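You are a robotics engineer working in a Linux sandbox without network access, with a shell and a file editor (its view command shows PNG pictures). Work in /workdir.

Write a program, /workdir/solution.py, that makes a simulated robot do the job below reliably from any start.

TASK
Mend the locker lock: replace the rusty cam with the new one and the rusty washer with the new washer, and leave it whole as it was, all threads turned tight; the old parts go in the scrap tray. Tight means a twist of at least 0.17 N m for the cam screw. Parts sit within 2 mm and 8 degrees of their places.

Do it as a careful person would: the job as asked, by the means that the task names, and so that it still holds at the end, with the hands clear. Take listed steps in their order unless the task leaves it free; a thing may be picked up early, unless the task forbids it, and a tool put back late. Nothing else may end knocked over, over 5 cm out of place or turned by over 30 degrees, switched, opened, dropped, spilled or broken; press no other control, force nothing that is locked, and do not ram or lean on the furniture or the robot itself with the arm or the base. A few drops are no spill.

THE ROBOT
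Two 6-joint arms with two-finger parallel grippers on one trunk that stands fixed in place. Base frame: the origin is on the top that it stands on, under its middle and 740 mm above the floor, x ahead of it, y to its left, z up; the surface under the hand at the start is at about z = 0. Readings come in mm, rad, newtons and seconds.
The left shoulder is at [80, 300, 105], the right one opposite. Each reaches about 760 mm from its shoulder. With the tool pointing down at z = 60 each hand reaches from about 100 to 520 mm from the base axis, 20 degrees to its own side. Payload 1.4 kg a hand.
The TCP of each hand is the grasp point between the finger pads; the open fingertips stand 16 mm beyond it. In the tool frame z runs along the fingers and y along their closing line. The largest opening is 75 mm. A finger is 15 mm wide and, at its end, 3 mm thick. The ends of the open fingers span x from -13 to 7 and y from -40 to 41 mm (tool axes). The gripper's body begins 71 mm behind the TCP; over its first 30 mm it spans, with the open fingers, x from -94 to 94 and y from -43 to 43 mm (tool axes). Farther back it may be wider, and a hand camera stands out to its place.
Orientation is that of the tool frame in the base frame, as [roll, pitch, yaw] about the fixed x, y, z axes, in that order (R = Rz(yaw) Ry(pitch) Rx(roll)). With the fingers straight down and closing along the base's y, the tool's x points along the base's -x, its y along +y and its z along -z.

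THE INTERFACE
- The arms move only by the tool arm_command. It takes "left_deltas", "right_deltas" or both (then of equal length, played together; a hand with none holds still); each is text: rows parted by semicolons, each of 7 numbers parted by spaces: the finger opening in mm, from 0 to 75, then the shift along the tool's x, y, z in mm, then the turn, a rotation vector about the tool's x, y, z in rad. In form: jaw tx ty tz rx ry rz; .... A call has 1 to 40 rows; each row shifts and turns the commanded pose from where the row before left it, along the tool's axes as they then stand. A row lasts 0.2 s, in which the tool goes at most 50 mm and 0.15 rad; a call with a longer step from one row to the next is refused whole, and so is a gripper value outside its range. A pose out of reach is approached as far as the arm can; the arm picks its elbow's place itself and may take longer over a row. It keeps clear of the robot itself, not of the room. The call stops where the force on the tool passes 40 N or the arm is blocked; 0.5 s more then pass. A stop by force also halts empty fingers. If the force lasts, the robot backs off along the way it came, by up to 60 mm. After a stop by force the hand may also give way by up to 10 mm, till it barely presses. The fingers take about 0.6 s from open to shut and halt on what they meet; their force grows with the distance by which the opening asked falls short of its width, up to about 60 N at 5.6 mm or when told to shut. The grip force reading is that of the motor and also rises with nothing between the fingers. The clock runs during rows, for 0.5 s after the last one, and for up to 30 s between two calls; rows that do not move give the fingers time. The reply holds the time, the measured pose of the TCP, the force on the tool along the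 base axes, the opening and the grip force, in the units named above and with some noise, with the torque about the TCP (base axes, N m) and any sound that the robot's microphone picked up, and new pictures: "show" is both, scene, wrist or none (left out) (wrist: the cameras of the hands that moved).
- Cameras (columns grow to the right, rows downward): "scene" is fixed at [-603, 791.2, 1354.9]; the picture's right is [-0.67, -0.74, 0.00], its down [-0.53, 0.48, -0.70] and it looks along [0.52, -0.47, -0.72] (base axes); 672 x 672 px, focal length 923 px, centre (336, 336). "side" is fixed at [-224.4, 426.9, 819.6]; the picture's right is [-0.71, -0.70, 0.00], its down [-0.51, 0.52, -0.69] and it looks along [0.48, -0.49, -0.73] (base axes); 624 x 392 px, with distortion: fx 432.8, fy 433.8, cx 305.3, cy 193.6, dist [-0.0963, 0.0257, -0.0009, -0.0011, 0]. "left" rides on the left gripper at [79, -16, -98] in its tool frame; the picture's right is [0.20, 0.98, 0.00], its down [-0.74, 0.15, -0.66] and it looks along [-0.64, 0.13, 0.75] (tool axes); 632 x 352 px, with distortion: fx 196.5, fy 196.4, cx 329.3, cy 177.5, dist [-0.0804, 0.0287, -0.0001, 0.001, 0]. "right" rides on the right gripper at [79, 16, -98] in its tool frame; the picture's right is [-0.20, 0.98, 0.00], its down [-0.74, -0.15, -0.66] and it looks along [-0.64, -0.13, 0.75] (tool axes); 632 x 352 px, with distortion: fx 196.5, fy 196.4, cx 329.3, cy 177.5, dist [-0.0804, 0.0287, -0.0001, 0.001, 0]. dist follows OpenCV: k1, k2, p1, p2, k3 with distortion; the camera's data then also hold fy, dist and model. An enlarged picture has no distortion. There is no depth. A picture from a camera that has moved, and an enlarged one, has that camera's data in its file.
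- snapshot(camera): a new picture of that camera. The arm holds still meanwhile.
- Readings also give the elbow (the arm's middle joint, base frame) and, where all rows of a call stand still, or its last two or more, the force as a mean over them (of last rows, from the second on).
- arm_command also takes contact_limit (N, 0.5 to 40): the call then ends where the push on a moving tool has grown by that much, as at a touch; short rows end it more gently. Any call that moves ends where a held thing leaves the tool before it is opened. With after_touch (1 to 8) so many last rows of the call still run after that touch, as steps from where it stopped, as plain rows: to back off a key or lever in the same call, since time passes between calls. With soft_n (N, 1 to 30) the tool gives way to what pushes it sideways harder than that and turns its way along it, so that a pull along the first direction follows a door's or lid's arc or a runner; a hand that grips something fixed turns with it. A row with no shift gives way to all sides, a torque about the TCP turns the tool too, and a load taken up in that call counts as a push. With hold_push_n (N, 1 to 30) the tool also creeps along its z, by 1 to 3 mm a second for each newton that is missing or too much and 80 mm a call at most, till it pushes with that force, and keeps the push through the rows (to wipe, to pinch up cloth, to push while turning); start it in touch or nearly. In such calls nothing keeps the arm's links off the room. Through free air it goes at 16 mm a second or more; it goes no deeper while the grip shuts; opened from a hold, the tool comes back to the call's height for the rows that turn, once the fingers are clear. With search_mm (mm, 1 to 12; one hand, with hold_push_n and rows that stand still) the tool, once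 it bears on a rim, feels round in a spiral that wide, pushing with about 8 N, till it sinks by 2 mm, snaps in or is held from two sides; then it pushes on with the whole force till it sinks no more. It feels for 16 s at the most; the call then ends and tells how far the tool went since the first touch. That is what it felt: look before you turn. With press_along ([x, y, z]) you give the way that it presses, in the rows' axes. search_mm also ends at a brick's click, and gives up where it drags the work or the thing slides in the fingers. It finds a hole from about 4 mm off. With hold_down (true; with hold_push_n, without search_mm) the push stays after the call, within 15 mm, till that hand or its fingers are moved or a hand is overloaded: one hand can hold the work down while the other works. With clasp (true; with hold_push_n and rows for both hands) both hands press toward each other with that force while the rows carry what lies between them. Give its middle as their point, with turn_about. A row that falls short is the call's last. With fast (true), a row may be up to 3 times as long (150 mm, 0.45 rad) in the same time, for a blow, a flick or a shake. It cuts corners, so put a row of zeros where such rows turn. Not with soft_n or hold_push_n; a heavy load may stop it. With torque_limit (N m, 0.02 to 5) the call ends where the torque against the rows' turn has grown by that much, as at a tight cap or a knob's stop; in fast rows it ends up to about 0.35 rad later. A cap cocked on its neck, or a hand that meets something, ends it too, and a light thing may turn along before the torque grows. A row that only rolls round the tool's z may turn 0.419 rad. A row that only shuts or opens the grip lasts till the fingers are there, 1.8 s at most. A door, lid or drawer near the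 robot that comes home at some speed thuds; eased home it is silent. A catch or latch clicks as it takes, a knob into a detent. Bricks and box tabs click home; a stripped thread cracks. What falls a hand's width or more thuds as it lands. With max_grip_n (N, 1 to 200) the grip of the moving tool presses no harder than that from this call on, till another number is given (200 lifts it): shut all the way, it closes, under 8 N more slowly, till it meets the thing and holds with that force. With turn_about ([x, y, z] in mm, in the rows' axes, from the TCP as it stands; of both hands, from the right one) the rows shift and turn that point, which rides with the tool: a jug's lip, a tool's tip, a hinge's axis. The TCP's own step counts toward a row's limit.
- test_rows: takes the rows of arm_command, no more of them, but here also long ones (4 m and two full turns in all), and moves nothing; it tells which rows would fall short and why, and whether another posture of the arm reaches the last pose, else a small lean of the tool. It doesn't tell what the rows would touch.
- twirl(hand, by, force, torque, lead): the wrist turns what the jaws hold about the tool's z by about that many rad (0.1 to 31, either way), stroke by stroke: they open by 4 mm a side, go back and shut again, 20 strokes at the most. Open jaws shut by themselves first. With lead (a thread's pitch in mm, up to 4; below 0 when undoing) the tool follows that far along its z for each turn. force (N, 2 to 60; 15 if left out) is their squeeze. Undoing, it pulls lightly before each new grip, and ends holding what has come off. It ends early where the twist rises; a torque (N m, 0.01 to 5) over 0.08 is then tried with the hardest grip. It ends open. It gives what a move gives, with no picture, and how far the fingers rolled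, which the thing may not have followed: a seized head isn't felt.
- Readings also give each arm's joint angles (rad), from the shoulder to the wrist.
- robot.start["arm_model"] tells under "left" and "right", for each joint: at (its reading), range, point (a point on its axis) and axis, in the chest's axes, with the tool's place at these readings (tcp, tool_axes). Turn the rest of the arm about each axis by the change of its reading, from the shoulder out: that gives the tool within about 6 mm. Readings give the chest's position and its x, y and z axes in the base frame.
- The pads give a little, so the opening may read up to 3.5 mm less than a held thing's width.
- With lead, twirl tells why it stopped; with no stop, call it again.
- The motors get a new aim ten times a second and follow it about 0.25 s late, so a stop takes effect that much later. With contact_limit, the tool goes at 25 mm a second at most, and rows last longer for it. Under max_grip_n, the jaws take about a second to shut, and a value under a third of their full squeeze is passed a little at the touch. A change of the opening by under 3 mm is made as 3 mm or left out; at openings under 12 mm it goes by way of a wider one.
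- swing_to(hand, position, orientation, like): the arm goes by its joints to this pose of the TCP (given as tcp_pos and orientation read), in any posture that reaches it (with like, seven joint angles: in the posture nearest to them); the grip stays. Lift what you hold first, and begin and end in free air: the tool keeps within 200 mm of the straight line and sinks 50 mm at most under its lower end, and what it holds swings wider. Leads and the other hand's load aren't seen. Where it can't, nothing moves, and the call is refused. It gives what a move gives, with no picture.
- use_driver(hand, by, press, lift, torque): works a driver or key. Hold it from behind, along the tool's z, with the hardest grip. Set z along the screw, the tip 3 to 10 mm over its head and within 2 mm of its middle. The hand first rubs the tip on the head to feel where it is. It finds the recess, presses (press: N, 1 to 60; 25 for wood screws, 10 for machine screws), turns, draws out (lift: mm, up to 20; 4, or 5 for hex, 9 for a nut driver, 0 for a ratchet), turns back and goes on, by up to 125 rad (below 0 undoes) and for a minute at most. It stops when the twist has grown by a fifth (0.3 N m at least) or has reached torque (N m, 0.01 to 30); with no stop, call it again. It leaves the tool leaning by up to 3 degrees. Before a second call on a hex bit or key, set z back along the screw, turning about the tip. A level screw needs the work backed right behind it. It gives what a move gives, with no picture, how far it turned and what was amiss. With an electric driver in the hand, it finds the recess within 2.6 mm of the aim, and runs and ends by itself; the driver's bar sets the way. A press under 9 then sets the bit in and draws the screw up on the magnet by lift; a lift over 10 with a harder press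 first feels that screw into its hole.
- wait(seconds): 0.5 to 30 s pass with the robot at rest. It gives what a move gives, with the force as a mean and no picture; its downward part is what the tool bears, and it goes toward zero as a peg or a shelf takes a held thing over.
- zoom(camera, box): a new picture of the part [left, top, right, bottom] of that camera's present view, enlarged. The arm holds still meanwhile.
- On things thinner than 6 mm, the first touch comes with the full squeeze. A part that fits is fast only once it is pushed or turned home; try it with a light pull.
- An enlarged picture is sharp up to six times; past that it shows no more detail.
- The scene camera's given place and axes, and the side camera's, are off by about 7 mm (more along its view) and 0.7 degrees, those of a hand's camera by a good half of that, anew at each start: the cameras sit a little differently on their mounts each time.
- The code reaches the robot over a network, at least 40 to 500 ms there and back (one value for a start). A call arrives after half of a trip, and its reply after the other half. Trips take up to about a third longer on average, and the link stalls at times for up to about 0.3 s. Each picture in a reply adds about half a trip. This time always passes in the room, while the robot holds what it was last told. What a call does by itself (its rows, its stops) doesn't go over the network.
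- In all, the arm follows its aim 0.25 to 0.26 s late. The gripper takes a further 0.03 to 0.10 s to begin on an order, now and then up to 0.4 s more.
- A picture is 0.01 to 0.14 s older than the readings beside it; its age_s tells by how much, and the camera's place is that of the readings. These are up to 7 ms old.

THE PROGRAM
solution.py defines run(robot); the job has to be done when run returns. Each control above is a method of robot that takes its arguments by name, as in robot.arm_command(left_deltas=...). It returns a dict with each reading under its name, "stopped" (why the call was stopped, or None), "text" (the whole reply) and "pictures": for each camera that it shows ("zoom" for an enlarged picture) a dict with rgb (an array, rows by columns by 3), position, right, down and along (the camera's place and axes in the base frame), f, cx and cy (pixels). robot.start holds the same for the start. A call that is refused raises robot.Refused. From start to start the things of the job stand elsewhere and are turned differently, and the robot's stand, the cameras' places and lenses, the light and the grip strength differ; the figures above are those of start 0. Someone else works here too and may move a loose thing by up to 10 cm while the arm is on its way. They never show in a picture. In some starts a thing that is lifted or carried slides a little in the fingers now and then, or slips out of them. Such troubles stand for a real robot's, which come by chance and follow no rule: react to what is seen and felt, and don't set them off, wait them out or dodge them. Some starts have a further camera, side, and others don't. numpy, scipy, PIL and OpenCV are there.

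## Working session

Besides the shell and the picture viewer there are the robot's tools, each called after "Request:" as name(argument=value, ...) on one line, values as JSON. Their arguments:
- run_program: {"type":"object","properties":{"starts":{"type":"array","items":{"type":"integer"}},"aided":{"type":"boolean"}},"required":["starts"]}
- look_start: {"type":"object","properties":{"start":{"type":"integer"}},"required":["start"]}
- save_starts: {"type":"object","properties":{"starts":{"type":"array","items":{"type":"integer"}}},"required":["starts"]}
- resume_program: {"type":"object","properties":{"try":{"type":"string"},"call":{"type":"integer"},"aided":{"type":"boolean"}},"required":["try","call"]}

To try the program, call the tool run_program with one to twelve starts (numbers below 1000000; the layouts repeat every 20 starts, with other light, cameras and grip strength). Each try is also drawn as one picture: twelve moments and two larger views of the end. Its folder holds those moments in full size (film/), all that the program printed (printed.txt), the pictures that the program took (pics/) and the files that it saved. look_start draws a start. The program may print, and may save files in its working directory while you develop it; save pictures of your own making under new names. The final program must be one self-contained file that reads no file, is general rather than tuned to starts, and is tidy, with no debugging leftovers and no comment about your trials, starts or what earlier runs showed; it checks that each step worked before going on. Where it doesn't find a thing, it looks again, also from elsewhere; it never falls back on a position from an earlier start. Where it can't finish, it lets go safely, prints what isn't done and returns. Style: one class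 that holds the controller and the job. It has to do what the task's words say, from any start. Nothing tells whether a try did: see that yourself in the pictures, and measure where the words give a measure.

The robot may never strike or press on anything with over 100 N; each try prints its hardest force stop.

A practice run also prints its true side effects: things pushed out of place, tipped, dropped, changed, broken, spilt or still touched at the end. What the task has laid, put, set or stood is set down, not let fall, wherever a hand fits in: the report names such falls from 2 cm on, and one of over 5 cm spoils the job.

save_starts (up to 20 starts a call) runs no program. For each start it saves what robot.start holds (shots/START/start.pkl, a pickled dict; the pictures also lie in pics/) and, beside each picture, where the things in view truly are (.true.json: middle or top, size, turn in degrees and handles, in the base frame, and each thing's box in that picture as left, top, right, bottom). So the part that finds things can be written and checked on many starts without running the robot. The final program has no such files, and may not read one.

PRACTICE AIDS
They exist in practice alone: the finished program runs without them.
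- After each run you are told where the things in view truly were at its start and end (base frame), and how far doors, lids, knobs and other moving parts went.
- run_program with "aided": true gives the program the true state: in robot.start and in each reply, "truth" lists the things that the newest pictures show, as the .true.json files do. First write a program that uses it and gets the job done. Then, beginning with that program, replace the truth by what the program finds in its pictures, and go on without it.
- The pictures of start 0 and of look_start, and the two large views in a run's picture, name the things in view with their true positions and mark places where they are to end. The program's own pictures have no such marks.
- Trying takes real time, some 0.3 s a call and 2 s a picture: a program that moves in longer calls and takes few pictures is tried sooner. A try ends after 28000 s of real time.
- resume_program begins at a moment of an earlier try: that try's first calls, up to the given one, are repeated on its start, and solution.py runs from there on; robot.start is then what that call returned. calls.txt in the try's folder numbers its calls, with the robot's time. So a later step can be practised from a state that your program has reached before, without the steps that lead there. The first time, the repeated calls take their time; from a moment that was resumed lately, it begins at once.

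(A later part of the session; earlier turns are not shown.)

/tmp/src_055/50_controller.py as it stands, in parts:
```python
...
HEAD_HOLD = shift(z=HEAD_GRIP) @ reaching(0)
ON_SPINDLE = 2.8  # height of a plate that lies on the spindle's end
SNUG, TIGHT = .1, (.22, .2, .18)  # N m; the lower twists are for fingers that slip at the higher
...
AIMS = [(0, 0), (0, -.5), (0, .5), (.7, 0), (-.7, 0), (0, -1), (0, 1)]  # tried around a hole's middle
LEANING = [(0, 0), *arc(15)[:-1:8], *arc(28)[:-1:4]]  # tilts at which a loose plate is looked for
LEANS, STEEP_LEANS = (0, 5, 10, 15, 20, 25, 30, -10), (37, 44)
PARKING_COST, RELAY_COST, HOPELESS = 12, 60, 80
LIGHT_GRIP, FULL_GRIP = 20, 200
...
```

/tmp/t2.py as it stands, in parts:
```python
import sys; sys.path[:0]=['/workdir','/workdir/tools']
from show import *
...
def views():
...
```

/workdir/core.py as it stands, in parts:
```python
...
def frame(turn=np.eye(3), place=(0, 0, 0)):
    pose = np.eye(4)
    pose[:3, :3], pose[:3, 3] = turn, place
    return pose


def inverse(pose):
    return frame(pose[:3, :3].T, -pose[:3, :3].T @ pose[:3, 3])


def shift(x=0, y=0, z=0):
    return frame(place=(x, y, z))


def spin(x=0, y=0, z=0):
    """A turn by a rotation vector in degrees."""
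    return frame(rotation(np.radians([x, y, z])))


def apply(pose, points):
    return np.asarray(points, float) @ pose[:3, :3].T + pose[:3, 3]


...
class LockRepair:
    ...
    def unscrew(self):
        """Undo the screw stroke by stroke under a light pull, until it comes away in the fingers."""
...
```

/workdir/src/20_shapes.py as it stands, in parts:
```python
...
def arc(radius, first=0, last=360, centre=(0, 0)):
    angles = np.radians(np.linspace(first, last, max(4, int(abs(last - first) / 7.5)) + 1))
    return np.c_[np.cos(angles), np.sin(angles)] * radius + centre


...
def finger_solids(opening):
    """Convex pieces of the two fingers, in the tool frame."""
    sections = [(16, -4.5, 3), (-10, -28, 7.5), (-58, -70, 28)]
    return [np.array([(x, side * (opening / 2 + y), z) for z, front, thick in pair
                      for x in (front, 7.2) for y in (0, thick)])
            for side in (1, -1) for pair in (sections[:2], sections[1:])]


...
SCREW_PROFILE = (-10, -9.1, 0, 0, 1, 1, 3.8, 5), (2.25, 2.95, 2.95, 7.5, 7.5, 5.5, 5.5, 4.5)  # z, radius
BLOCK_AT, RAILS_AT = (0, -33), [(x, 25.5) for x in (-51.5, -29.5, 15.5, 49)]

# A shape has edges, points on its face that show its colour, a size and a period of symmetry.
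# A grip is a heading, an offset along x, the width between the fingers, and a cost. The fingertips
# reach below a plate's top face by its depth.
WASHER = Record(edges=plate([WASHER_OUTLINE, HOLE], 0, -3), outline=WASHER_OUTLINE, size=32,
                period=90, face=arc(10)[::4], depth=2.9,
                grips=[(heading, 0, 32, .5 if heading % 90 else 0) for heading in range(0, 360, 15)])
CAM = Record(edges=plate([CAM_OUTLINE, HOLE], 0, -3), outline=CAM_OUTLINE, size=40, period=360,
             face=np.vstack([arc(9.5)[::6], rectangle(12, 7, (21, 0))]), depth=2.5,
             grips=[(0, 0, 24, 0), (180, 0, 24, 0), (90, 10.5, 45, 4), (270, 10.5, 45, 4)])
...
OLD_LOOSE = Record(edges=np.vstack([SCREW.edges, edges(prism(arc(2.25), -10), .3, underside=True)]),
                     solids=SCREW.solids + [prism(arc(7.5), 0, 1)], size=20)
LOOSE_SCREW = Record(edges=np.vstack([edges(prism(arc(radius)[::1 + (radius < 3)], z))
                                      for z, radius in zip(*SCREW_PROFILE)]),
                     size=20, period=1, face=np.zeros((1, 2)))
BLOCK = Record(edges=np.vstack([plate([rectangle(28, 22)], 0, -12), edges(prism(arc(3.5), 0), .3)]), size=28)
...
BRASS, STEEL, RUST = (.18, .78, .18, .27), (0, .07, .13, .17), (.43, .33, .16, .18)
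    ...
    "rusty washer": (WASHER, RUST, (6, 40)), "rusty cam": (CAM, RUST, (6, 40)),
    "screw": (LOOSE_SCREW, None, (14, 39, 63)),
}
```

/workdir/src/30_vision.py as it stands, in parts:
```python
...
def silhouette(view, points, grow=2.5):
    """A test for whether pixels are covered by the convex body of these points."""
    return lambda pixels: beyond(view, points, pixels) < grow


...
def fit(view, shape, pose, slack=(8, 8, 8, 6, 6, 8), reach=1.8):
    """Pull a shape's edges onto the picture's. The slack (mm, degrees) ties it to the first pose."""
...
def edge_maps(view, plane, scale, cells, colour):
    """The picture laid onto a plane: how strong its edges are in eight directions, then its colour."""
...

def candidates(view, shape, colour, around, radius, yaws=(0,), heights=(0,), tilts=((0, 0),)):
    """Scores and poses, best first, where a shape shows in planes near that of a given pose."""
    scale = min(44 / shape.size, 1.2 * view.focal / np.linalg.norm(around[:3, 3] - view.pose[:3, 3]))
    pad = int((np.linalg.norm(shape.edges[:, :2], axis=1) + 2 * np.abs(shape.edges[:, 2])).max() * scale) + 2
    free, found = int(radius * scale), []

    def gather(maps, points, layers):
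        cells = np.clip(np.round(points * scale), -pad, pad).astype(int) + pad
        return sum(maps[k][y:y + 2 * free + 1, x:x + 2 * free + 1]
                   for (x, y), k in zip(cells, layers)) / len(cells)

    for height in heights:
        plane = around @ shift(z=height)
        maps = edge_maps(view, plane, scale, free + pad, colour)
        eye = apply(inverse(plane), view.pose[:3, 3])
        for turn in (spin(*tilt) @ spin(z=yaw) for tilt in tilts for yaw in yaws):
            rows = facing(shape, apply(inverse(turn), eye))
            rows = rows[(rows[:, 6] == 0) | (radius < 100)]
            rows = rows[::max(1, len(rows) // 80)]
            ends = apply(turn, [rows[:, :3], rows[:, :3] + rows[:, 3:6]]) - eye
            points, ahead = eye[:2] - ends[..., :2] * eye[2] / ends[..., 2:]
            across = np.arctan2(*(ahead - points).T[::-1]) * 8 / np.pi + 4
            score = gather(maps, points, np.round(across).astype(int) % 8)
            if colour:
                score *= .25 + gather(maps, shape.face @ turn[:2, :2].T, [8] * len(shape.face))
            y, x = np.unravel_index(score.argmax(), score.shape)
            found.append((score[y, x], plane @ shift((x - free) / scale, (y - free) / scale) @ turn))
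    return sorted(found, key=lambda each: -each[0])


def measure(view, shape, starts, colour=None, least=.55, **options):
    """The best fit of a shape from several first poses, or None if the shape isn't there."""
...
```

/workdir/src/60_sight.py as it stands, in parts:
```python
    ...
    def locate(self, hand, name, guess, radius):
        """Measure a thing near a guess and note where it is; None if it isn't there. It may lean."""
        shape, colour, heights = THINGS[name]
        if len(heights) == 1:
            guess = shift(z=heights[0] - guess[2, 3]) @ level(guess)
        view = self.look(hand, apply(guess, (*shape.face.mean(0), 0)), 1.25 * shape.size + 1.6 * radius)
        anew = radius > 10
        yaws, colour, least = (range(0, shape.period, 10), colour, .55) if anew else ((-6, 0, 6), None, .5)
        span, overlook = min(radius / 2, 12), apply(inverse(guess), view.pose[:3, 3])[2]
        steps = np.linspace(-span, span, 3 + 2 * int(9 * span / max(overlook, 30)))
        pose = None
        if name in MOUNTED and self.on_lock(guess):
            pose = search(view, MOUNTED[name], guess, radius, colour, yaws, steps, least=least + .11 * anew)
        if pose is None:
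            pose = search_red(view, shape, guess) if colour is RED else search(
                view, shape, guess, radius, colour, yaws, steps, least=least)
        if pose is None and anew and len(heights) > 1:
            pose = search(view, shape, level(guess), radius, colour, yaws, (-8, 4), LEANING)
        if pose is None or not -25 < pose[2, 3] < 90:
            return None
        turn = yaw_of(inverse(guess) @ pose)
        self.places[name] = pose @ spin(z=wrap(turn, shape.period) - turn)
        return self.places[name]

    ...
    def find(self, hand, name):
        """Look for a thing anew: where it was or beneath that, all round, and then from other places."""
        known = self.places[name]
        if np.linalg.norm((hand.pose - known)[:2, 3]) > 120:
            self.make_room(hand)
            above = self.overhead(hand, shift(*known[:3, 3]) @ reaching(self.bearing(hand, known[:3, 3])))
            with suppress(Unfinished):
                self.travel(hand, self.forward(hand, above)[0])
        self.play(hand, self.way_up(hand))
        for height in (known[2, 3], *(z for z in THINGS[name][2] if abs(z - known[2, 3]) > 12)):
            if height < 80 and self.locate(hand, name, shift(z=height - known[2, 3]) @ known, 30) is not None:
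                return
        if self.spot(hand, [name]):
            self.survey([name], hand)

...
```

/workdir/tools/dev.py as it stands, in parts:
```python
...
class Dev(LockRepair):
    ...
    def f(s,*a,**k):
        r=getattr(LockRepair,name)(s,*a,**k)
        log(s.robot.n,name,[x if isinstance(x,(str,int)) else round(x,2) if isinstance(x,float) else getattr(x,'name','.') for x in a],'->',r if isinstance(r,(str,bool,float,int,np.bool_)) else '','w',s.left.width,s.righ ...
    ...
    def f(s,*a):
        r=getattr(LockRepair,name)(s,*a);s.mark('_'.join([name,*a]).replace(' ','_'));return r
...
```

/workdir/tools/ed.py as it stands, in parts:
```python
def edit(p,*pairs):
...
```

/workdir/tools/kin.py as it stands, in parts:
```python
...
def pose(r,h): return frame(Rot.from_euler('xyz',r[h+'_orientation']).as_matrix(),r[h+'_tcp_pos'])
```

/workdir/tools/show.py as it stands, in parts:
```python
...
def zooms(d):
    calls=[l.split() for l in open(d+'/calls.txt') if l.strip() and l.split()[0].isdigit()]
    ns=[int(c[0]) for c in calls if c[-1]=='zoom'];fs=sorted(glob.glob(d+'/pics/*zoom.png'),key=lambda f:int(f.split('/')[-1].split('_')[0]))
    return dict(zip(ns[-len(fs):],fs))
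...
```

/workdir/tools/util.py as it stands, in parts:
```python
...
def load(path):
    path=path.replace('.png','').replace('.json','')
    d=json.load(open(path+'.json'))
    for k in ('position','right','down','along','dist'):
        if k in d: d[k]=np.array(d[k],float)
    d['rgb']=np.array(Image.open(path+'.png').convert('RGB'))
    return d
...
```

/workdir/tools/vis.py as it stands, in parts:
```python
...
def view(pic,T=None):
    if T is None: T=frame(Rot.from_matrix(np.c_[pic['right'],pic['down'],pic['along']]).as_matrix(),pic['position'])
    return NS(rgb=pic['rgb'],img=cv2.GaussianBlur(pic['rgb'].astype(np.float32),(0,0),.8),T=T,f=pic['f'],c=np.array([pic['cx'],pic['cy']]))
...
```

View /workdir/pics/a.png

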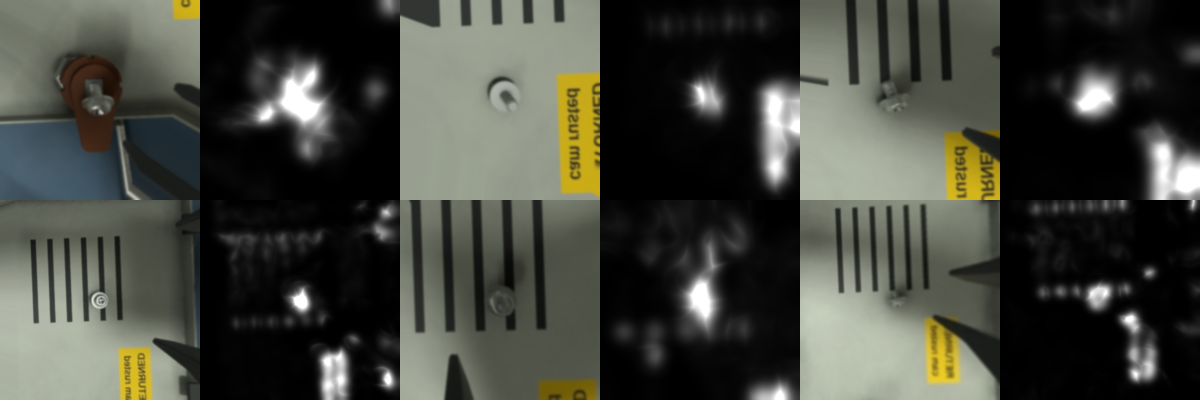

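```bash
cd /workdir && cat > /tmp/e4.py <<'E'
import sys; sys.path.insert(0,'/workdir/tools')
from ed import edit
edit('src/20_shapes.py',
('"screw": (LOOSE_SCREW, None, (14, 39, 63))','"screw": (LOOSE_SCREW, STEEL, (14, 39, 63))'),
("""BLOCK_AT, RAILS_AT""","""LEANING = [(0, 0), *arc(15)[:-1:8], *arc(28)[:-1:4]]
TOPPLED = [(0, 0), *arc(22)[:-1:6], *arc(45)[:-1:3], *arc(62)[:-1:2], *arc(125)[:-1:6], (180, 0)]
BLOCK_AT, RAILS_AT"""),
("""# A shape has edges, points on its face that show its colour, a size and a period of symmetry.
# A grip is a heading, an offset along x, the width between the fingers, and a cost. The fingertips
# reach below a plate's top face by its depth.
""","""# A shape has edges, points on its face that show its colour, a size, a period of symmetry and the
# tilts at which it may rest. A grip is a heading, an offset along x, the width between the fingers,
# and a cost. The fingertips reach below a plate's top face by its depth.
"""),
("depth=2.9,","depth=2.9, tilts=LEANING,"),("depth=2.5,","depth=2.5, tilts=LEANING,"),
("size=20, period=1, face=np.zeros((1, 2)))","size=20, period=1, face=arc(3)[:-1:8], tilts=TOPPLED)"))
edit('src/50_controller.py',(("LEANING = ","LEANS, "),""),
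("""ON_SPINDLE =""","""FLANGE_HOLD = shift(z=.5) @ spin(y=180) @ shift(-1, 0, -12.8)
STANDING, LYING, FLANGE_LEAN = 25, 100, 33  # the screw's greatest tilts in two states; the hand's lean
ON_SPINDLE ="""))
edit('src/30_vision.py',
("def candidates(",'''def roundness(maps, scale):
    """From 0 to 1, how well edges of all directions meet within a screw's width of each cell."""
    strength, direction = np.clip(2.5 * np.max(maps, 0) - .5, 0, 1), np.argmax(maps, 0)
    shares = [cv2.GaussianBlur(strength * (direction == k), (0, 0), 4 * scale) for k in range(8)]
    return np.minimum(np.min(shares, 0) / .03, 1)


def candidates('''),
("where a shape shows in planes near that of a given pose","where a shape shows near a given pose"),
("""        plane = around @ shift(z=height)
        maps = edge_maps(view, plane, scale, free + pad, colour)
""","""        plane = shift(z=height) @ shift(*around[:3, 3])
        maps = edge_maps(view, plane, scale, free + pad, colour)
        if colour and shape is LOOSE_SCREW:
            maps[8] *= roundness(maps[:8], scale)
"""),
("(spin(*tilt) @ spin(z=yaw) for","(spin(*tilt) @ frame(around[:3, :3]) @ spin(z=yaw) for"))
edit('src/60_sight.py',
("apply(inverse(guess), view.pose[:3, 3])[2]","(view.pose - guess)[2, 3]"),
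("yaws, (-8, 4), LEANING)","yaws, (-8, 4), shape.tilts)"),
("@ known, 30) is not None","@ known, 60) is not None"))
E
python3 /tmp/e4.py; ./build.sh; cat > /tmp/t5.py <<'E'
import sys; sys.path[:0]=['/workdir','/workdir/tools','/tmp']
from t2 import *
for r,n,v,c in views():
    t0=time.time();o=[]
    g=shift(*c)@shift(16,-15,3)
    for tl,hs in ((((0,0),),(-12,-6,0,6,12)),(TOPPLED,(-8,4))):
        cs=candidates(v,LOOSE_SCREW,STEEL,g,60,(0,),hs,tl)
        fs=sorted((fit(v,LOOSE_SCREW,p,reach=1.1) for _,p in cs[:5]),key=lambda f:-f.score);b=fs[0]
        o+=[round(float(cs[0][0]),2),round(float(b.score),2),b.pose[:3,3],round(np.degrees(np.arccos(b.pose[2,2]))),measure(v,LOOSE_SCREW,[b.pose],STEEL,reach=1) is not None,'|']
    print(r,n,round(v.focal),*o,round(time.time()-t0,1))
for r in ('049_start66','049_start68','049_start67','049_start76','048_start42'):
    d='/workdir/runs/'+r;F=pickle.load(open(d+'/fits.pkl','rb'))[0];Z=zooms(d);h=pickle.load(open(d+'/unscrew.pkl','rb'))['right']
    for x in [x for x in F if x[1]=='LOOSE_SCREW'][::2][:5]:
        v=vw(Z[x[0]]);v.pose=x[2];T=x[2]@inverse(h.mount);v.screens=[silhouette(v,apply(T,s),4) for s in finger_solids(9.1)]
        starts = [T @ inverse(HEAD_HOLD) @ shift(x, 0, 2.5) @ spin(y=tilt) @ shift(z=-2.5) for x in np.arange(-2.8, 3, .7) for tilt in (0, -9, 9, -18, 18)];o=[];t0=time.time()
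        for sh in (OLD_LOOSE,LOOSE_SCREW):
            b=max((fit(v,sh,p,(1, 1, .2, 1, 4, .01),.5) for p in starts),key=lambda f:f.score);e=HEAD_HOLD@inverse(T)@b.pose
            o+=[round(b.score,2),round(b.share,2),e[:3,3],apply(e,(0,0,-10)),'|']
        print(r[-2:],x[0],*o,round(time.time()-t0,1))
E
python3 /tmp/t5.py
```

```text
052 131 843 0.64 0.44 [295.4 -84.5  71.2] 6 False | 0.75 0.73 [297.5 -83.   66.7] 48 True | 1.3
052 140 1066 0.56 0.38 [309.5 -78.2  51.7] 0 False | 0.62 0.64 [303.8 -83.9  64. ] 48 True | 1.2
053 129 1048 0.63 0.37 [ 325.3 -188.6   58.8] 11 False | 0.82 0.71 [ 333.7 -176.8   38.1] 178 True | 1.3
053 131 900 0.62 0.39 [ 324.7 -187.2   57.8] 11 False | 0.8 0.74 [ 333.6 -176.8   38. ] 179 True | 1.2
055 129 804 0.5 0.37 [ 331.6 -210.3   39.6] 7 False | 0.57 0.65 [ 331.4 -201.7   35.9] 63 True | 1.2
055 130 982 0.54 0.36 [ 322.8 -211.9   59.3] 4 False | 0.59 0.62 [ 332.2 -201.7   35.7] 63 True | 1.6
055 131 910 0.53 0.35 [ 336.8 -209.4   29.9] 5 False | 0.59 0.49 [ 334.4 -201.5   31.4] 57 False | 1.4
050 126 352 0.87 0.93 [ 340.2 -228.6   40.4] 5 True | 0.9 0.93 [ 340.1 -228.6   40.6] 4 True | 1.0
050 128 511 0.9 0.85 [ 341.7 -228.3   40. ] 3 True | 0.89 0.86 [ 341.8 -228.3   39.9] 3 True | 1.2
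050 130 518 0.7 0.79 [ 341.  -227.5   38.6] 5 True | 0.68 0.78 [ 341.  -227.5   38.5] 5 True | 1.2
050 132 506 0.84 0.86 [ 342.9 -232.1   39.9] 3 True | 0.84 0.82 [ 343.  -232.4   38. ] 5 True | 1.6
050 134 1142 0.73 0.7 [ 341.  -228.5   40.9] 2 True | 0.74 0.4 [ 330.9 -228.4   58.5] 20 False | 1.7
050 136 1150 0.72 0.7 [ 339.6 -228.7   41.8] 2 True | 0.72 0.7 [ 339.6 -228.8   42. ] 2 True | 1.7
050 138 1146 0.69 0.68 [ 342.3 -230.6   41.4] 1 True | 0.7 0.49 [ 344.4 -233.9   34.7] 21 False | 1.7
050 140 1138 0.65 0.7 [ 341.5 -227.9   43.6] 1 True | 0.67 0.49 [ 355.4 -227.6   35.5] 2 False | 1.7
050 142 1154 1.03 0.81 [ 338.3 -230.3   41.3] 2 True | 1.02 0.8 [ 338.3 -230.3   41.4] 1 True | 1.7
050 144 1165 0.53 0.4 [ 348.9 -212.4   29.3] 2 False | 0.64 0.31 [ 340.7 -226.4   37.7] 61 False | 1.7
66 141 0.7 0.34 [-2.4  0.   0.1] [-2.5  0.  -9.9] | 0.71 0.37 [-2.5  0.   0. ] [ -2.7   0.  -10. ] | 2.2
66 356 0.66 0.28 [0.2 0.1 0. ] [  0.1   0.1 -10. ] | 0.64 0.32 [-0.   0.2  0. ] [ -0.6   0.2 -10. ] | 2.2
68 205 0.68 0.32 [-0.2  0.1  0. ] [ -0.2   0.2 -10. ] | 0.68 0.34 [-0.5  0.2 -0. ] [ -1.1   0.1 -10. ] | 2.2
68 361 0.73 0.33 [-1.3  0.1  0. ] [ -0.9   0.1 -10. ] | 0.75 0.34 [-1.2  0.1 -0. ] [ -0.7   0.  -10. ] | 2.3
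67 724 0.76 0.34 [-2.  -0.1  0. ] [ -2.   -0.1 -10. ] | 0.76 0.36 [-2.2 -0.  -0. ] [ -2.7   0.1 -10. ] | 1.9
67 859 0.77 0.34 [-2.5 -0.   0.1] [-2.3 -0.1 -9.9] | 0.73 0.36 [-2.5  0.   0.1] [-2.3 -0.  -9.9] | 1.7
67 1020 0.45 0.34 [-2.7  0.   0.1] [-5.8 -0.1 -9.4] | 0.45 0.25 [2.5 0.4 0.3] [ 6.2  0.4 -9. ] | 2.1
67 1028 0.48 0.35 [-3.1 -0.1  0.2] [-6.4 -0.  -9.2] | 0.45 0.31 [-1.3 -0.3  0.1] [ 1.6 -0.3 -9.4] | 2.1
76 137 0.74 0.28 [-0.1  0.1  0.1] [ 0.2  0.  -9.9] | 0.72 0.29 [-0.1  0.2  0.1] [ 0.   0.1 -9.9] | 2.1
76 301 0.69 0.26 [0.6 0.  0. ] [  0.7   0.1 -10. ] | 0.67 0.27 [0.6 0.  0. ] [  0.8   0.1 -10. ] | 2.2
42 164 0.7 0.34 [-0.9  0.1  0. ] [ -0.9   0.  -10. ] | 0.71 0.34 [-0.9  0.1  0. ] [ -0.8   0.2 -10. ] | 1.9
42 484 0.7 0.3 [ 0.8 -0.2 -0. ] [  0.9  -0.1 -10. ] | 0.72 0.3 [ 0.9 -0.1 -0. ] [  1.   0. -10.] | 1.5
```

```bash
cd /workdir && wc -l src/*.py && cat src/10_geometry.py src/20_shapes.py
```

```text
   82 src/10_geometry.py
  158 src/20_shapes.py
  232 src/30_vision.py
  287 src/50_controller.py
  121 src/60_sight.py
  316 src/70_screw.py
  222 src/75_parts.py
   99 src/78_seat.py
   83 src/90_job.py
 1600 total
"""Mend the locker lock: swap its cam and washer for new ones and tighten the screw again.

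Lengths are in mm, poses are 4 x 4 matrices in the base frame. A part's own frame lies in the middle
of its hole on the top face, with z up and x along the cam's tongue. The arms' readings are only
locally true, so each thing is measured with the camera of the hand that is about to touch it.
"""
from contextlib import suppress
from functools import partial
from itertools import product
from types import SimpleNamespace as Record

import cv2
import numpy as np
from scipy.optimize import least_squares
from scipy.spatial.transform import Rotation

# ------------------------------------------------------------------------------------- geometry


def rotation(vector):
    return cv2.Rodrigues(np.asarray(vector, float).reshape(3, 1))[0]


def rotvec(matrix):
    return Rotation.from_matrix(matrix[:3, :3]).as_rotvec()


def frame(turn=np.eye(3), place=(0, 0, 0)):
    pose = np.eye(4)
    pose[:3, :3], pose[:3, 3] = turn, place
    return pose


def inverse(pose):
    return frame(pose[:3, :3].T, -pose[:3, :3].T @ pose[:3, 3])


def shift(x=0, y=0, z=0):
    return frame(place=(x, y, z))


def spin(x=0, y=0, z=0):
    """A turn by a rotation vector in degrees."""
    return frame(rotation(np.radians([x, y, z])))


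def apply(pose, points):
    return np.asarray(points, float) @ pose[:3, :3].T + pose[:3, 3]


def blend(start, end, share):
    step = inverse(start) @ end
    return start @ frame(rotation(rotvec(step) * share), step[:3, 3] * share)


def yaw_of(pose):
    return np.degrees(np.arctan2(pose[1, 0], pose[0, 0]))


def tilt_of(pose):
    return np.degrees(np.arccos(min(1, abs(pose[2, 2]))))


def level(pose):
    return shift(*pose[:3, 3]) @ spin(z=yaw_of(pose))


def wrap(degrees, period=360):
    return (degrees + period / 2) % period - period / 2


def reaching(heading, lean=0):
    """The tool pose that has the fingertips' lowest edge at the origin.

    The hand faces along the heading, with its camera behind it, and points that way by the lean.
    """
    contact = 1.4 + np.clip(lean / 6, -4, 4)
    corner = 7 if lean > 0 else -4.2
    rise = (corner - contact) * np.sin(np.radians(lean))
    return shift(z=rise) @ spin(z=heading) @ spin(y=180 - lean) @ shift(-contact, 0, -16)


# --------------------------------------------------------------------------------------- shapes


def arc(radius, first=0, last=360, centre=(0, 0)):
    angles = np.radians(np.linspace(first, last, max(4, int(abs(last - first) / 7.5)) + 1))
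    return np.c_[np.cos(angles), np.sin(angles)] * radius + centre


def rectangle(length, width, centre=(0, 0)):
    return np.array([[-1, -1], [1, -1], [1, 1], [-1, 1], [-1, -1]]) * (length / 2, width / 2) + centre


def prism(outline, *heights):
    return np.vstack([np.c_[outline, np.full(len(outline), z)] for z in heights])


def edges(corners, step=.8, underside=False):
    """Samples along a line of points: place, direction, and whether only a facing wall shows it."""
    rows, corners = [], np.asarray(corners, float)
    for a, b in zip(corners[:-1], corners[1:]):
        length = np.linalg.norm(b - a)
        count = max(1, round(length / step))
        if length > 1e-6:
            rows += [[*(a + (b - a) * (k + .5) / count), *(b - a) / length, underside]
                     for k in range(count)]
    return np.array(rows)


def plate(outlines, top, bottom, step=.8):
    return np.vstack([edges(prism(outline, z), step, z == bottom)
                      for z in (top, bottom) for outline in outlines])


def washer_outline():
    quarter = np.vstack([[[14.5, -1.5], [14.5, 1.5]], arc(15.96, 5.4, 84.6)])
    return np.vstack([quarter @ spin(z=90 * k)[:2, :2].T for k in range(4)] + [quarter[:1]])


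def cam_outline():
    return np.vstack([arc(12, 80, 280), arc(3, -80, 0, (30, -4)), arc(3, 0, 80, (30, 4)),
                      arc(12, 80, 280)[:1]])


def screw_edges(eye):
    """The loose screw's rims and flanks that show from an eye in its frame."""
    across = np.array([-eye[1], eye[0]]) / (np.hypot(*eye[:2]) + 1e-9)
    flanks = [edges([(*across * radius, low), (*across * radius, high)], .5)
              for size, low, high in ((2.95, -9.1, 0), (5.5, 1, 3.8)) for radius in (size, -size)]
    rows = np.vstack([LOOSE_SCREW.edges, *flanks])
    rays = rows[:, None, :3] + np.linspace(.3, 18, 60)[:, None] * eye / np.linalg.norm(eye)
    inside = np.hypot(rays[..., 0], rays[..., 1]) < np.interp(rays[..., 2], *SCREW_PROFILE, 0, 0) - .1
    return rows[~inside.any(1)]


def fingertips(opening):
    """The fingers' edges that a hand's camera sees, in the tool's axes, from the fingers' end."""
    rows = []
    for side in (1, -1):
        inner = opening / 2 + .1
        for a, b, step in (((4.5, 0, 16), (-3, 0, 16), .7), ((-5.6, 0, 14.5), (-18.5, 0, 0), 1.5),
                           ((6.7, 1.2, 15.3), (6.7, 2.1, 15.3), .15), ((7, 3.18, 13), (7.1, 5.73, -2), 1)):
            rows.append(edges((np.array([a, b]) + (0, inner, -16)) * (1, side, 1), step))
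    return Record(edges=np.vstack(rows), size=35)


def finger_solids(opening):
    """Convex pieces of the two fingers, in the tool frame."""
    sections = [(16, -4.5, 3), (-10, -28, 7.5), (-58, -70, 28)]
    return [np.array([(x, side * (opening / 2 + y), z) for z, front, thick in pair
                      for x in (front, 7.2) for y in (0, thick)])
            for side in (1, -1) for pair in (sections[:2], sections[1:])]


def hand_points(opening):
    """Points on the fingers, the gripper's body and the camera's line of sight, in the tool frame."""
    fingers = [(solid[:4] + (solid[4:8] - solid[:4]) * share) * (1, side, 1)
               for solid in finger_solids(opening)[:2] for side in (1, -1)
               for share in np.linspace(0, 1, 9)]
    fingers += [(ring + ring[::-1]) / 2 for ring in fingers]
    body = list(product(np.linspace(-94, 100, 9), (-46, 0, 46), (-71, -120)))
    sight = [np.linspace((20, side, 0), (54, side, -50), 6) for side in (-12, 0, 12)]
    return np.vstack([*fingers, body, *sight])


HOLE = rectangle(9.6, 9.6)[::-1]
WASHER_OUTLINE, CAM_OUTLINE = washer_outline(), cam_outline()
PITCH = 1.
SCREW_PROFILE = (-10, -9.1, 0, 0, 1, 1, 3.8, 5), (2.25, 2.95, 2.95, 7.5, 7.5, 5.5, 5.5, 4.5)  # z, radius
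LEANING = [(0, 0), *arc(15)[:-1:8], *arc(28)[:-1:4]]
TOPPLED = [(0, 0), *arc(22)[:-1:6], *arc(45)[:-1:3], *arc(62)[:-1:2], *arc(125)[:-1:6], (180, 0)]
BLOCK_AT, RAILS_AT = (0, -33), [(x, 25.5) for x in (-51.5, -29.5, 15.5, 49)]

# A shape has edges, points on its face that show its colour, a size, a period of symmetry and the
# tilts at which it may rest. A grip is a heading, an offset along x, the width between the fingers,
# and a cost. The fingertips reach below a plate's top face by its depth.
WASHER = Record(edges=plate([WASHER_OUTLINE, HOLE], 0, -3), outline=WASHER_OUTLINE, size=32,
                period=90, face=arc(10)[::4], depth=2.9, tilts=LEANING,
                grips=[(heading, 0, 32, .5 if heading % 90 else 0) for heading in range(0, 360, 15)])
CAM = Record(edges=plate([CAM_OUTLINE, HOLE], 0, -3), outline=CAM_OUTLINE, size=40, period=360,
             face=np.vstack([arc(9.5)[::6], rectangle(12, 7, (21, 0))]), depth=2.5, tilts=LEANING,
             grips=[(0, 0, 24, 0), (180, 0, 24, 0), (90, 10.5, 45, 4), (270, 10.5, 45, 4)])
STACK = Record(edges=np.vstack([plate([CAM_OUTLINE], 0, -3), plate([WASHER_OUTLINE], -3, -6)]),
               solids=[prism(CAM_OUTLINE, 0, -3)], size=42, period=360,
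               face=np.vstack([arc(11)[::6], rectangle(12, 7, (21, 0))]))
SCREW = Record(edges=np.vstack([plate([arc(7.5)], 1, 0), edges(prism(arc(4.5), 5)),
                                *[edges(prism(arc(5.5), z), underside=True) for z in (1, 3.8)]]),
               solids=[prism(arc(5.5), 1, 4.4)], size=20,
               head=np.vstack([prism(arc(7.5), 0, 1), prism(arc(5.2), 5)]))
SCREW.hull = np.vstack([SCREW.head, prism(arc(2.5), -10)])
BORE = Record(edges=edges(prism(arc(2.5), -.2), .3), size=8)
SPINDLE = Record(edges=np.vstack([BORE.edges, edges(prism(rectangle(9, 9), -.2))]), size=12)
BARE_LOCK = Record(edges=np.vstack([SPINDLE.edges, edges(prism(arc(9), -6))]), size=20,
                   solids=[prism(rectangle(9, 9), -.2, -5.9)])
LOCK_WITH_WASHER = Record(edges=np.vstack([SPINDLE.edges, plate([WASHER_OUTLINE], -3, -6)]), size=32)
OPEN_LOCK = Record(edges=np.vstack([SPINDLE.edges, STACK.edges]), solids=STACK.solids, size=42)
OLD_LOOSE = Record(edges=np.vstack([SCREW.edges, edges(prism(arc(2.25), -10), .3, underside=True)]),
                     solids=SCREW.solids + [prism(arc(7.5), 0, 1)], size=20)
LOOSE_SCREW = Record(edges=np.vstack([edges(prism(arc(radius)[::1 + (radius < 3)], z))
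                                      for z, radius in zip(*SCREW_PROFILE)]),
                     size=20, period=1, face=arc(3)[:-1:8], tilts=TOPPLED)
BLOCK = Record(edges=np.vstack([plate([rectangle(28, 22)], 0, -12), edges(prism(arc(3.5), 0), .3)]), size=28)
TRAY = Record(edges=plate([rectangle(130, 110)], 0, -30, 4), size=150, period=180,
              face=np.vstack([rectangle(100, 80), rectangle(50, 40)]), hull=prism(rectangle(130, 110), 0, -30))
BOARD = Record(edges=np.vstack([plate([rectangle(140, 100)], 0, -8, 4),
                                edges(prism(rectangle(28, 22, BLOCK_AT), 12), 3),
                                edges(prism(arc(3.5, centre=BLOCK_AT)[::3], 12), 2),
                                *[edges(prism(rectangle(5, 26, at), 8), 4) for at in RAILS_AT[:2]]]),
               size=100, period=360, face=np.vstack([rectangle(120, 80), rectangle(60, 30)]))

# Obstacles: the middle of the top, length, width and corner radius, in the frame of a thing.
MAST = [((0, 0, 55), 0, 0, 50), ((0, 0, 105), 0, 0, 33), ((0, 0, 900), 0, 0, 25)]
DOOR = [((-106, -21, -24), 248, 198, 0), ((0, 0, -6), 0, 0, 9),
        *[((x, -21, -12), 3, 198, 0) for x in (-228.5, 16.5)],
        *[((-106, y, -12), 248, 3, 0) for y in (-118.5, 76.5)],
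        *[((-128, y, -12), 170, 26, 0) for y in (-127, 85)]]
FITTINGS = [((0, 0, 0), 140, 100, 0), ((*BLOCK_AT, 18), 28, 22, 0),
            *[((*at, 8), 5, 26, 0) for at in RAILS_AT]]
SPARE_CAM = [((10.5, 0, 0), 45, 24, 0)]
TRAY_WALLS = [*[((x, 0, 0), 3, 110, 0) for x in (-63.5, 63.5)], *[((0, y, 0), 130, 3, 0) for y in (-53.5, 53.5)]]

# How the old parts look while they lie on the spindle.
MOUNTED = {"rusty cam": Record(**vars(CAM) | vars(OPEN_LOCK)),
           "rusty washer": Record(**vars(WASHER) | {"edges": LOCK_WITH_WASHER.edges + 3 * np.eye(7)[2],
                                                   "depth": 4.5})}

# A colour is a tint and its spread.
BRASS, STEEL, RUST = (.18, .78, .18, .27), (0, .07, .13, .17), (.43, .33, .16, .18)
WOOD, RED = (.17, .33, .15, .18), (1, .1, .35, .25)

# The things to be found: shape, colour, and the heights at which the top face may lie.
THINGS = {
    "lock": (STACK, RUST, (60,)), "tray": (TRAY, RED, (30,)), "board": (BOARD, WOOD, (8,)),
    "new washer": (WASHER, BRASS, (6, 40)), "new cam": (CAM, STEEL, (4, 19, 40)),
    "rusty washer": (WASHER, RUST, (6, 40)), "rusty cam": (CAM, RUST, (6, 40)),
    "screw": (LOOSE_SCREW, STEEL, (14, 39, 63)),
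}
```

```bash
cd /workdir && cat src/30_vision.py
```

```text
# --------------------------------------------------------------------------------------- vision


def camera_pose(picture):
    axes = np.c_[picture["right"], picture["down"], picture["along"]]
    return frame(Rotation.from_matrix(axes).as_matrix(), picture["position"])


def make_view(picture, pose):
    """A picture with its camera. Its screens are pixel tests for what stands in front."""
    image = cv2.GaussianBlur(picture["rgb"].astype(np.float32), (0, 0), .8)
    return Record(image=image, pose=pose, focal=picture["f"], screens=[],
                  centre=np.array([picture["cx"], picture["cy"]]))


def project(view, points):
    local = apply(inverse(view.pose), points)
    return view.centre + view.focal * local[..., :2] / np.maximum(local[..., 2:], 1)


def in_picture(view, pixels, border=3):
    return ((pixels > border) & (pixels < np.array(view.image.shape[1::-1]) - border)).all(-1)


def sample(image, pixels):
    grid = np.clip(pixels - .5, -9, 9999).astype(np.float32).reshape(len(pixels), -1, 2)
    values = cv2.remap(image, grid, None, cv2.INTER_LINEAR, borderMode=cv2.BORDER_REPLICATE)
    return values.reshape(pixels.shape[:-1] + image.shape[2:])


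def beyond(view, points, pixels):
    """How far pixels lie outside the convex outline of these points."""
    corners = project(view, points)
    hull = corners[cv2.convexHull(corners.astype(np.float32), returnPoints=False)[:, 0]]
    sides = np.roll(hull, -1, 0) - hull
    normals = sides[:, ::-1] * (1, -1) / (np.linalg.norm(sides, axis=1)[:, None] + 1e-9)
    return (pixels @ normals.T - (hull * normals).sum(1)).max(-1)


def silhouette(view, points, grow=2.5):
    """A test for whether pixels are covered by the convex body of these points."""
    return lambda pixels: beyond(view, points, pixels) < grow


def plate_screen(view, pose, outline):
    """A test for whether pixels are covered by a plate with a square hole."""
    body = silhouette(view, apply(pose, prism(outline, 0, -3)))
    top, bottom = (silhouette(view, apply(pose, prism(HOLE, z)), -2.5) for z in (0, -3))
    return lambda pixels: body(pixels) & ~(top(pixels) & bottom(pixels))


def facing(shape, eye):
    """The edges that aren't hidden beneath their own wall from an eye in the shape's frame."""
    if shape is LOOSE_SCREW:
        return screw_edges(eye)
    rows = shape.edges
    sight = eye - rows[:, :3]
    sight /= np.linalg.norm(sight, axis=1)[:, None]
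    return rows[(rows[:, 6] == 0) | (rows[:, 4] * sight[:, 0] - rows[:, 3] * sight[:, 1] > .12)]


def shown_edges(view, shape, pose):
    """The edges of a shape that the camera can see."""
    rows = facing(shape, apply(inverse(pose), view.pose[:3, 3]))
    pixels = project(view, apply(pose, rows[:, :3]))
    shown = unscreened(view, pixels)
    for solid in getattr(shape, "solids", ()):
        below = rows[:, 2] < solid[:, 2].min() + .01
        shown &= ~(below & silhouette(view, apply(pose, solid), -.5)(pixels))
    return rows[shown]


def find_edges(view, points, directions, reach):
    """For each edge point: its normal in the picture, the way to the picture's edge, and a weight."""
    pixels = project(view, points)
    along = project(view, points + directions * .1) - pixels
    along /= np.linalg.norm(along, axis=1)[:, None] + 1e-9
    normals = along[:, ::-1] * (1, -1)
    steps = np.arange(-int(2 * reach) - 4, int(2 * reach) + 5) / 2
    grid = (pixels[:, None, None] + steps[:, None, None] * normals[:, None, None]
            + np.array([-1.5, 0, 1.5])[:, None] * along[:, None, None])
    profile = sample(view.image, grid).mean(2)
    slope = np.linalg.norm(profile[:, 4:] - profile[:, :-4], axis=2)
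    slope *= 5 / np.sqrt(profile.mean((1, 2)) + 10)[:, None]
    steps, middle = steps[3:-3], slope[:, 1:-1]
    peaks = (middle >= slope[:, :-2]) & (middle >= slope[:, 2:])
    best = (peaks * middle / (middle + 6) * np.exp(-(steps / reach) ** 2)).argmax(1)
    each = np.arange(len(best))
    a, b, c = (slope[each, best + k] for k in range(3))
    offsets = steps[best] + np.clip((a - c) / np.minimum(a - 2 * b + c, -1e-6), -2, 2) / 4
    return normals, offsets, peaks[each, best] * b ** 2 / (b ** 2 + 9)


def fit(view, shape, pose, slack=(8, 8, 8, 6, 6, 8), reach=1.8):
    """Pull a shape's edges onto the picture's. The slack (mm, degrees) ties it to the first pose."""
    prior, stiffness = pose, np.diag(1 / np.r_[slack[:3], np.radians(slack[3:])] ** 2)
    scale = view.focal / np.linalg.norm(pose[:3, 3] - view.pose[:3, 3])
    for span in np.geomspace(max(3, reach * scale), 2.5, 9):
        rows = shown_edges(view, shape, pose)
        if len(rows) < 8:
            return Record(pose=pose, score=0., share=0.)
        points = apply(pose, rows[:, :3])
        normals, offsets, weights = find_edges(view, points, rows[:, 3:6] @ pose[:3, :3].T, span)
        local = apply(inverse(view.pose), points)
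        pull = np.c_[normals, -(normals * local[:, :2]).sum(1) / local[:, 2]] * view.focal / local[:, 2:]
        pull = pull @ view.pose[:3, :3].T @ pose[:3, :3]
        jacobian = np.c_[pull, np.cross(rows[:, :3], pull)]
        back, step = inverse(pose) @ prior, np.zeros(6)
        for width in np.array([.6, .4, .3, .25]) * span:
            trust = weights / (1 + ((offsets - jacobian @ step) / width) ** 2) ** 2 / max(1, span / 3) ** 2
            step = np.linalg.solve(jacobian.T @ (jacobian * trust[:, None]) + stiffness,
                                   jacobian.T @ (trust * offsets)
                                   + stiffness @ np.r_[back[:3, 3], rotvec(back)])
        pose = pose @ frame(rotation(step[3:]), step[:3])
    agreement = weights * np.exp(-.5 * (offsets - jacobian @ step) ** 2)
    return Record(pose=pose, score=agreement.mean(), share=len(rows) / len(shape.edges))


def tint(rgb):
    """How much redder than green and how much greener than blue, whatever the brightness."""
    logs = np.log(rgb + 12)
    return logs[..., :2] - logs[..., 1:]


def likeness(rgb, colour):
    """From 0 to 1, how well pixels agree with a colour: its tint and the spread of that."""
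    return np.exp(-.5 * (((tint(rgb) - colour[:2]) / colour[2:]) ** 2).sum(-1) ** 2).astype(np.float32)


def unscreened(view, pixels):
    seen = in_picture(view, pixels)
    for screen in view.screens:
        seen &= ~screen(pixels)
    return seen


def edge_maps(view, plane, scale, cells, colour):
    """The picture laid onto a plane: how strong its edges are in eight directions, then its colour."""
    native = view.focal / np.linalg.norm(plane[:3, 3] - view.pose[:3, 3])
    image = cv2.GaussianBlur(view.image, (0, 0), max(.3, .5 * native / scale))
    axis = np.arange(-cells, cells + 1) / scale
    pixels = project(view, apply(plane, np.dstack([*np.meshgrid(axis, axis), np.zeros((len(axis),) * 2)])))
    seen, top = unscreened(view, pixels), cv2.GaussianBlur(sample(image, pixels), (0, 0), .8)
    dx, dy = (cv2.Sobel(np.log(top + 12), cv2.CV_32F, k, 1 - k) / 8 for k in (1, 0))
    slopes = [np.linalg.norm(dx * float(np.cos(a)) + dy * float(np.sin(a)), axis=2)
              for a in np.arange(8) * np.pi / 8]
    slopes = [np.maximum(slopes[k] - .7 * slopes[k - 4], 0) for k in range(8)]
    maps = [np.where(seen, slope / (slope + .05), np.float32(.2)) for slope in slopes]
    return maps + [np.where(seen, likeness(top, colour), np.float32(.4))] if colour else maps


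def roundness(maps, scale):
    """From 0 to 1, how well edges of all directions meet within a screw's width of each cell."""
    strength, direction = np.clip(2.5 * np.max(maps, 0) - .5, 0, 1), np.argmax(maps, 0)
    shares = [cv2.GaussianBlur(strength * (direction == k), (0, 0), 4 * scale) for k in range(8)]
    return np.minimum(np.min(shares, 0) / .03, 1)


def candidates(view, shape, colour, around, radius, yaws=(0,), heights=(0,), tilts=((0, 0),)):
    """Scores and poses, best first, where a shape shows near a given pose."""
    scale = min(44 / shape.size, 1.2 * view.focal / np.linalg.norm(around[:3, 3] - view.pose[:3, 3]))
    pad = int((np.linalg.norm(shape.edges[:, :2], axis=1) + 2 * np.abs(shape.edges[:, 2])).max() * scale) + 2
    free, found = int(radius * scale), []

    def gather(maps, points, layers):
        cells = np.clip(np.round(points * scale), -pad, pad).astype(int) + pad
        return sum(maps[k][y:y + 2 * free + 1, x:x + 2 * free + 1]
                   for (x, y), k in zip(cells, layers)) / len(cells)

    for height in heights:
        plane = shift(z=height) @ shift(*around[:3, 3])
        maps = edge_maps(view, plane, scale, free + pad, colour)
        if colour and shape is LOOSE_SCREW:
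            maps[8] *= roundness(maps[:8], scale)
        eye = apply(inverse(plane), view.pose[:3, 3])
        for turn in (spin(*tilt) @ frame(around[:3, :3]) @ spin(z=yaw) for tilt in tilts for yaw in yaws):
            rows = facing(shape, apply(inverse(turn), eye))
            rows = rows[(rows[:, 6] == 0) | (radius < 100)]
            rows = rows[::max(1, len(rows) // 80)]
            ends = apply(turn, [rows[:, :3], rows[:, :3] + rows[:, 3:6]]) - eye
            points, ahead = eye[:2] - ends[..., :2] * eye[2] / ends[..., 2:]
            across = np.arctan2(*(ahead - points).T[::-1]) * 8 / np.pi + 4
            score = gather(maps, points, np.round(across).astype(int) % 8)
            if colour:
                score *= .25 + gather(maps, shape.face @ turn[:2, :2].T, [8] * len(shape.face))
            y, x = np.unravel_index(score.argmax(), score.shape)
            found.append((score[y, x], plane @ shift((x - free) / scale, (y - free) / scale) @ turn))
    return sorted(found, key=lambda each: -each[0])


def measure(view, shape, starts, colour=None, least=.55, **options):
    """The best fit of a shape from several first poses, or None if the shape isn't there."""
    best = max((fit(view, shape, pose, **options) for pose in starts), key=lambda each: each.score)
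    if best.score < least or best.share < .25:
        return None
    if colour:
        pixels = project(view, apply(best.pose, prism(shape.face, 0)))
        rgb = sample(view.image, pixels)[unscreened(view, pixels)]
        glare = np.clip((rgb[:, 1] - 170) / 50, 0, 1) * (shape.size < 50)
        if len(rgb) == 0 or np.maximum(likeness(rgb, colour), glare).mean() < .35:
            return None
    return best.pose


def search(view, shape, guess, radius, colour=None, yaws=(-6, 0, 6), heights=(-5, 0, 5), tilts=((0, 0),),
           **options):
    """The pose of a shape within a radius of a guess, or None."""
    starts = [pose for _, pose in candidates(view, shape, colour, guess, radius, yaws, heights, tilts)[:5]]
    return measure(view, shape, [guess] + starts, colour, reach=shape.size / 18, **options)


def search_red(view, shape, guess):
    """The level pose near a guess in which a shape best covers what is red in the picture, or None."""
    pixels = np.mgrid[4:view.image.shape[1]:10, 4:view.image.shape[0]:10].reshape(2, -1).T.astype(float)
    pixels = pixels[unscreened(view, pixels)]
    red = np.clip((tint(sample(view.image, pixels))[:, 0] - .5) / .25, 0, 1)

    def placed(change):
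        return guess @ shift(*change[:3]) @ spin(z=change[3])

    def cover(change):
        return .5 - .5 * np.tanh(beyond(view, apply(placed(change), shape.hull), pixels) / 10)

    def misfit(change):
        return np.r_[(cover(change) - red) * (1 + red) / 2, change / (60, 60, 12, 180)]

    best = min((least_squares(misfit, [0, 0, 0, yaw], max_nfev=20) for yaw in (-45, 0, 45, 90)),
               key=lambda each: each.cost).x
    shared, either = np.minimum(cover(best), red).sum(), np.maximum(cover(best), red).sum()
    return placed(best) if shared > max(40, either / 2) else None
```

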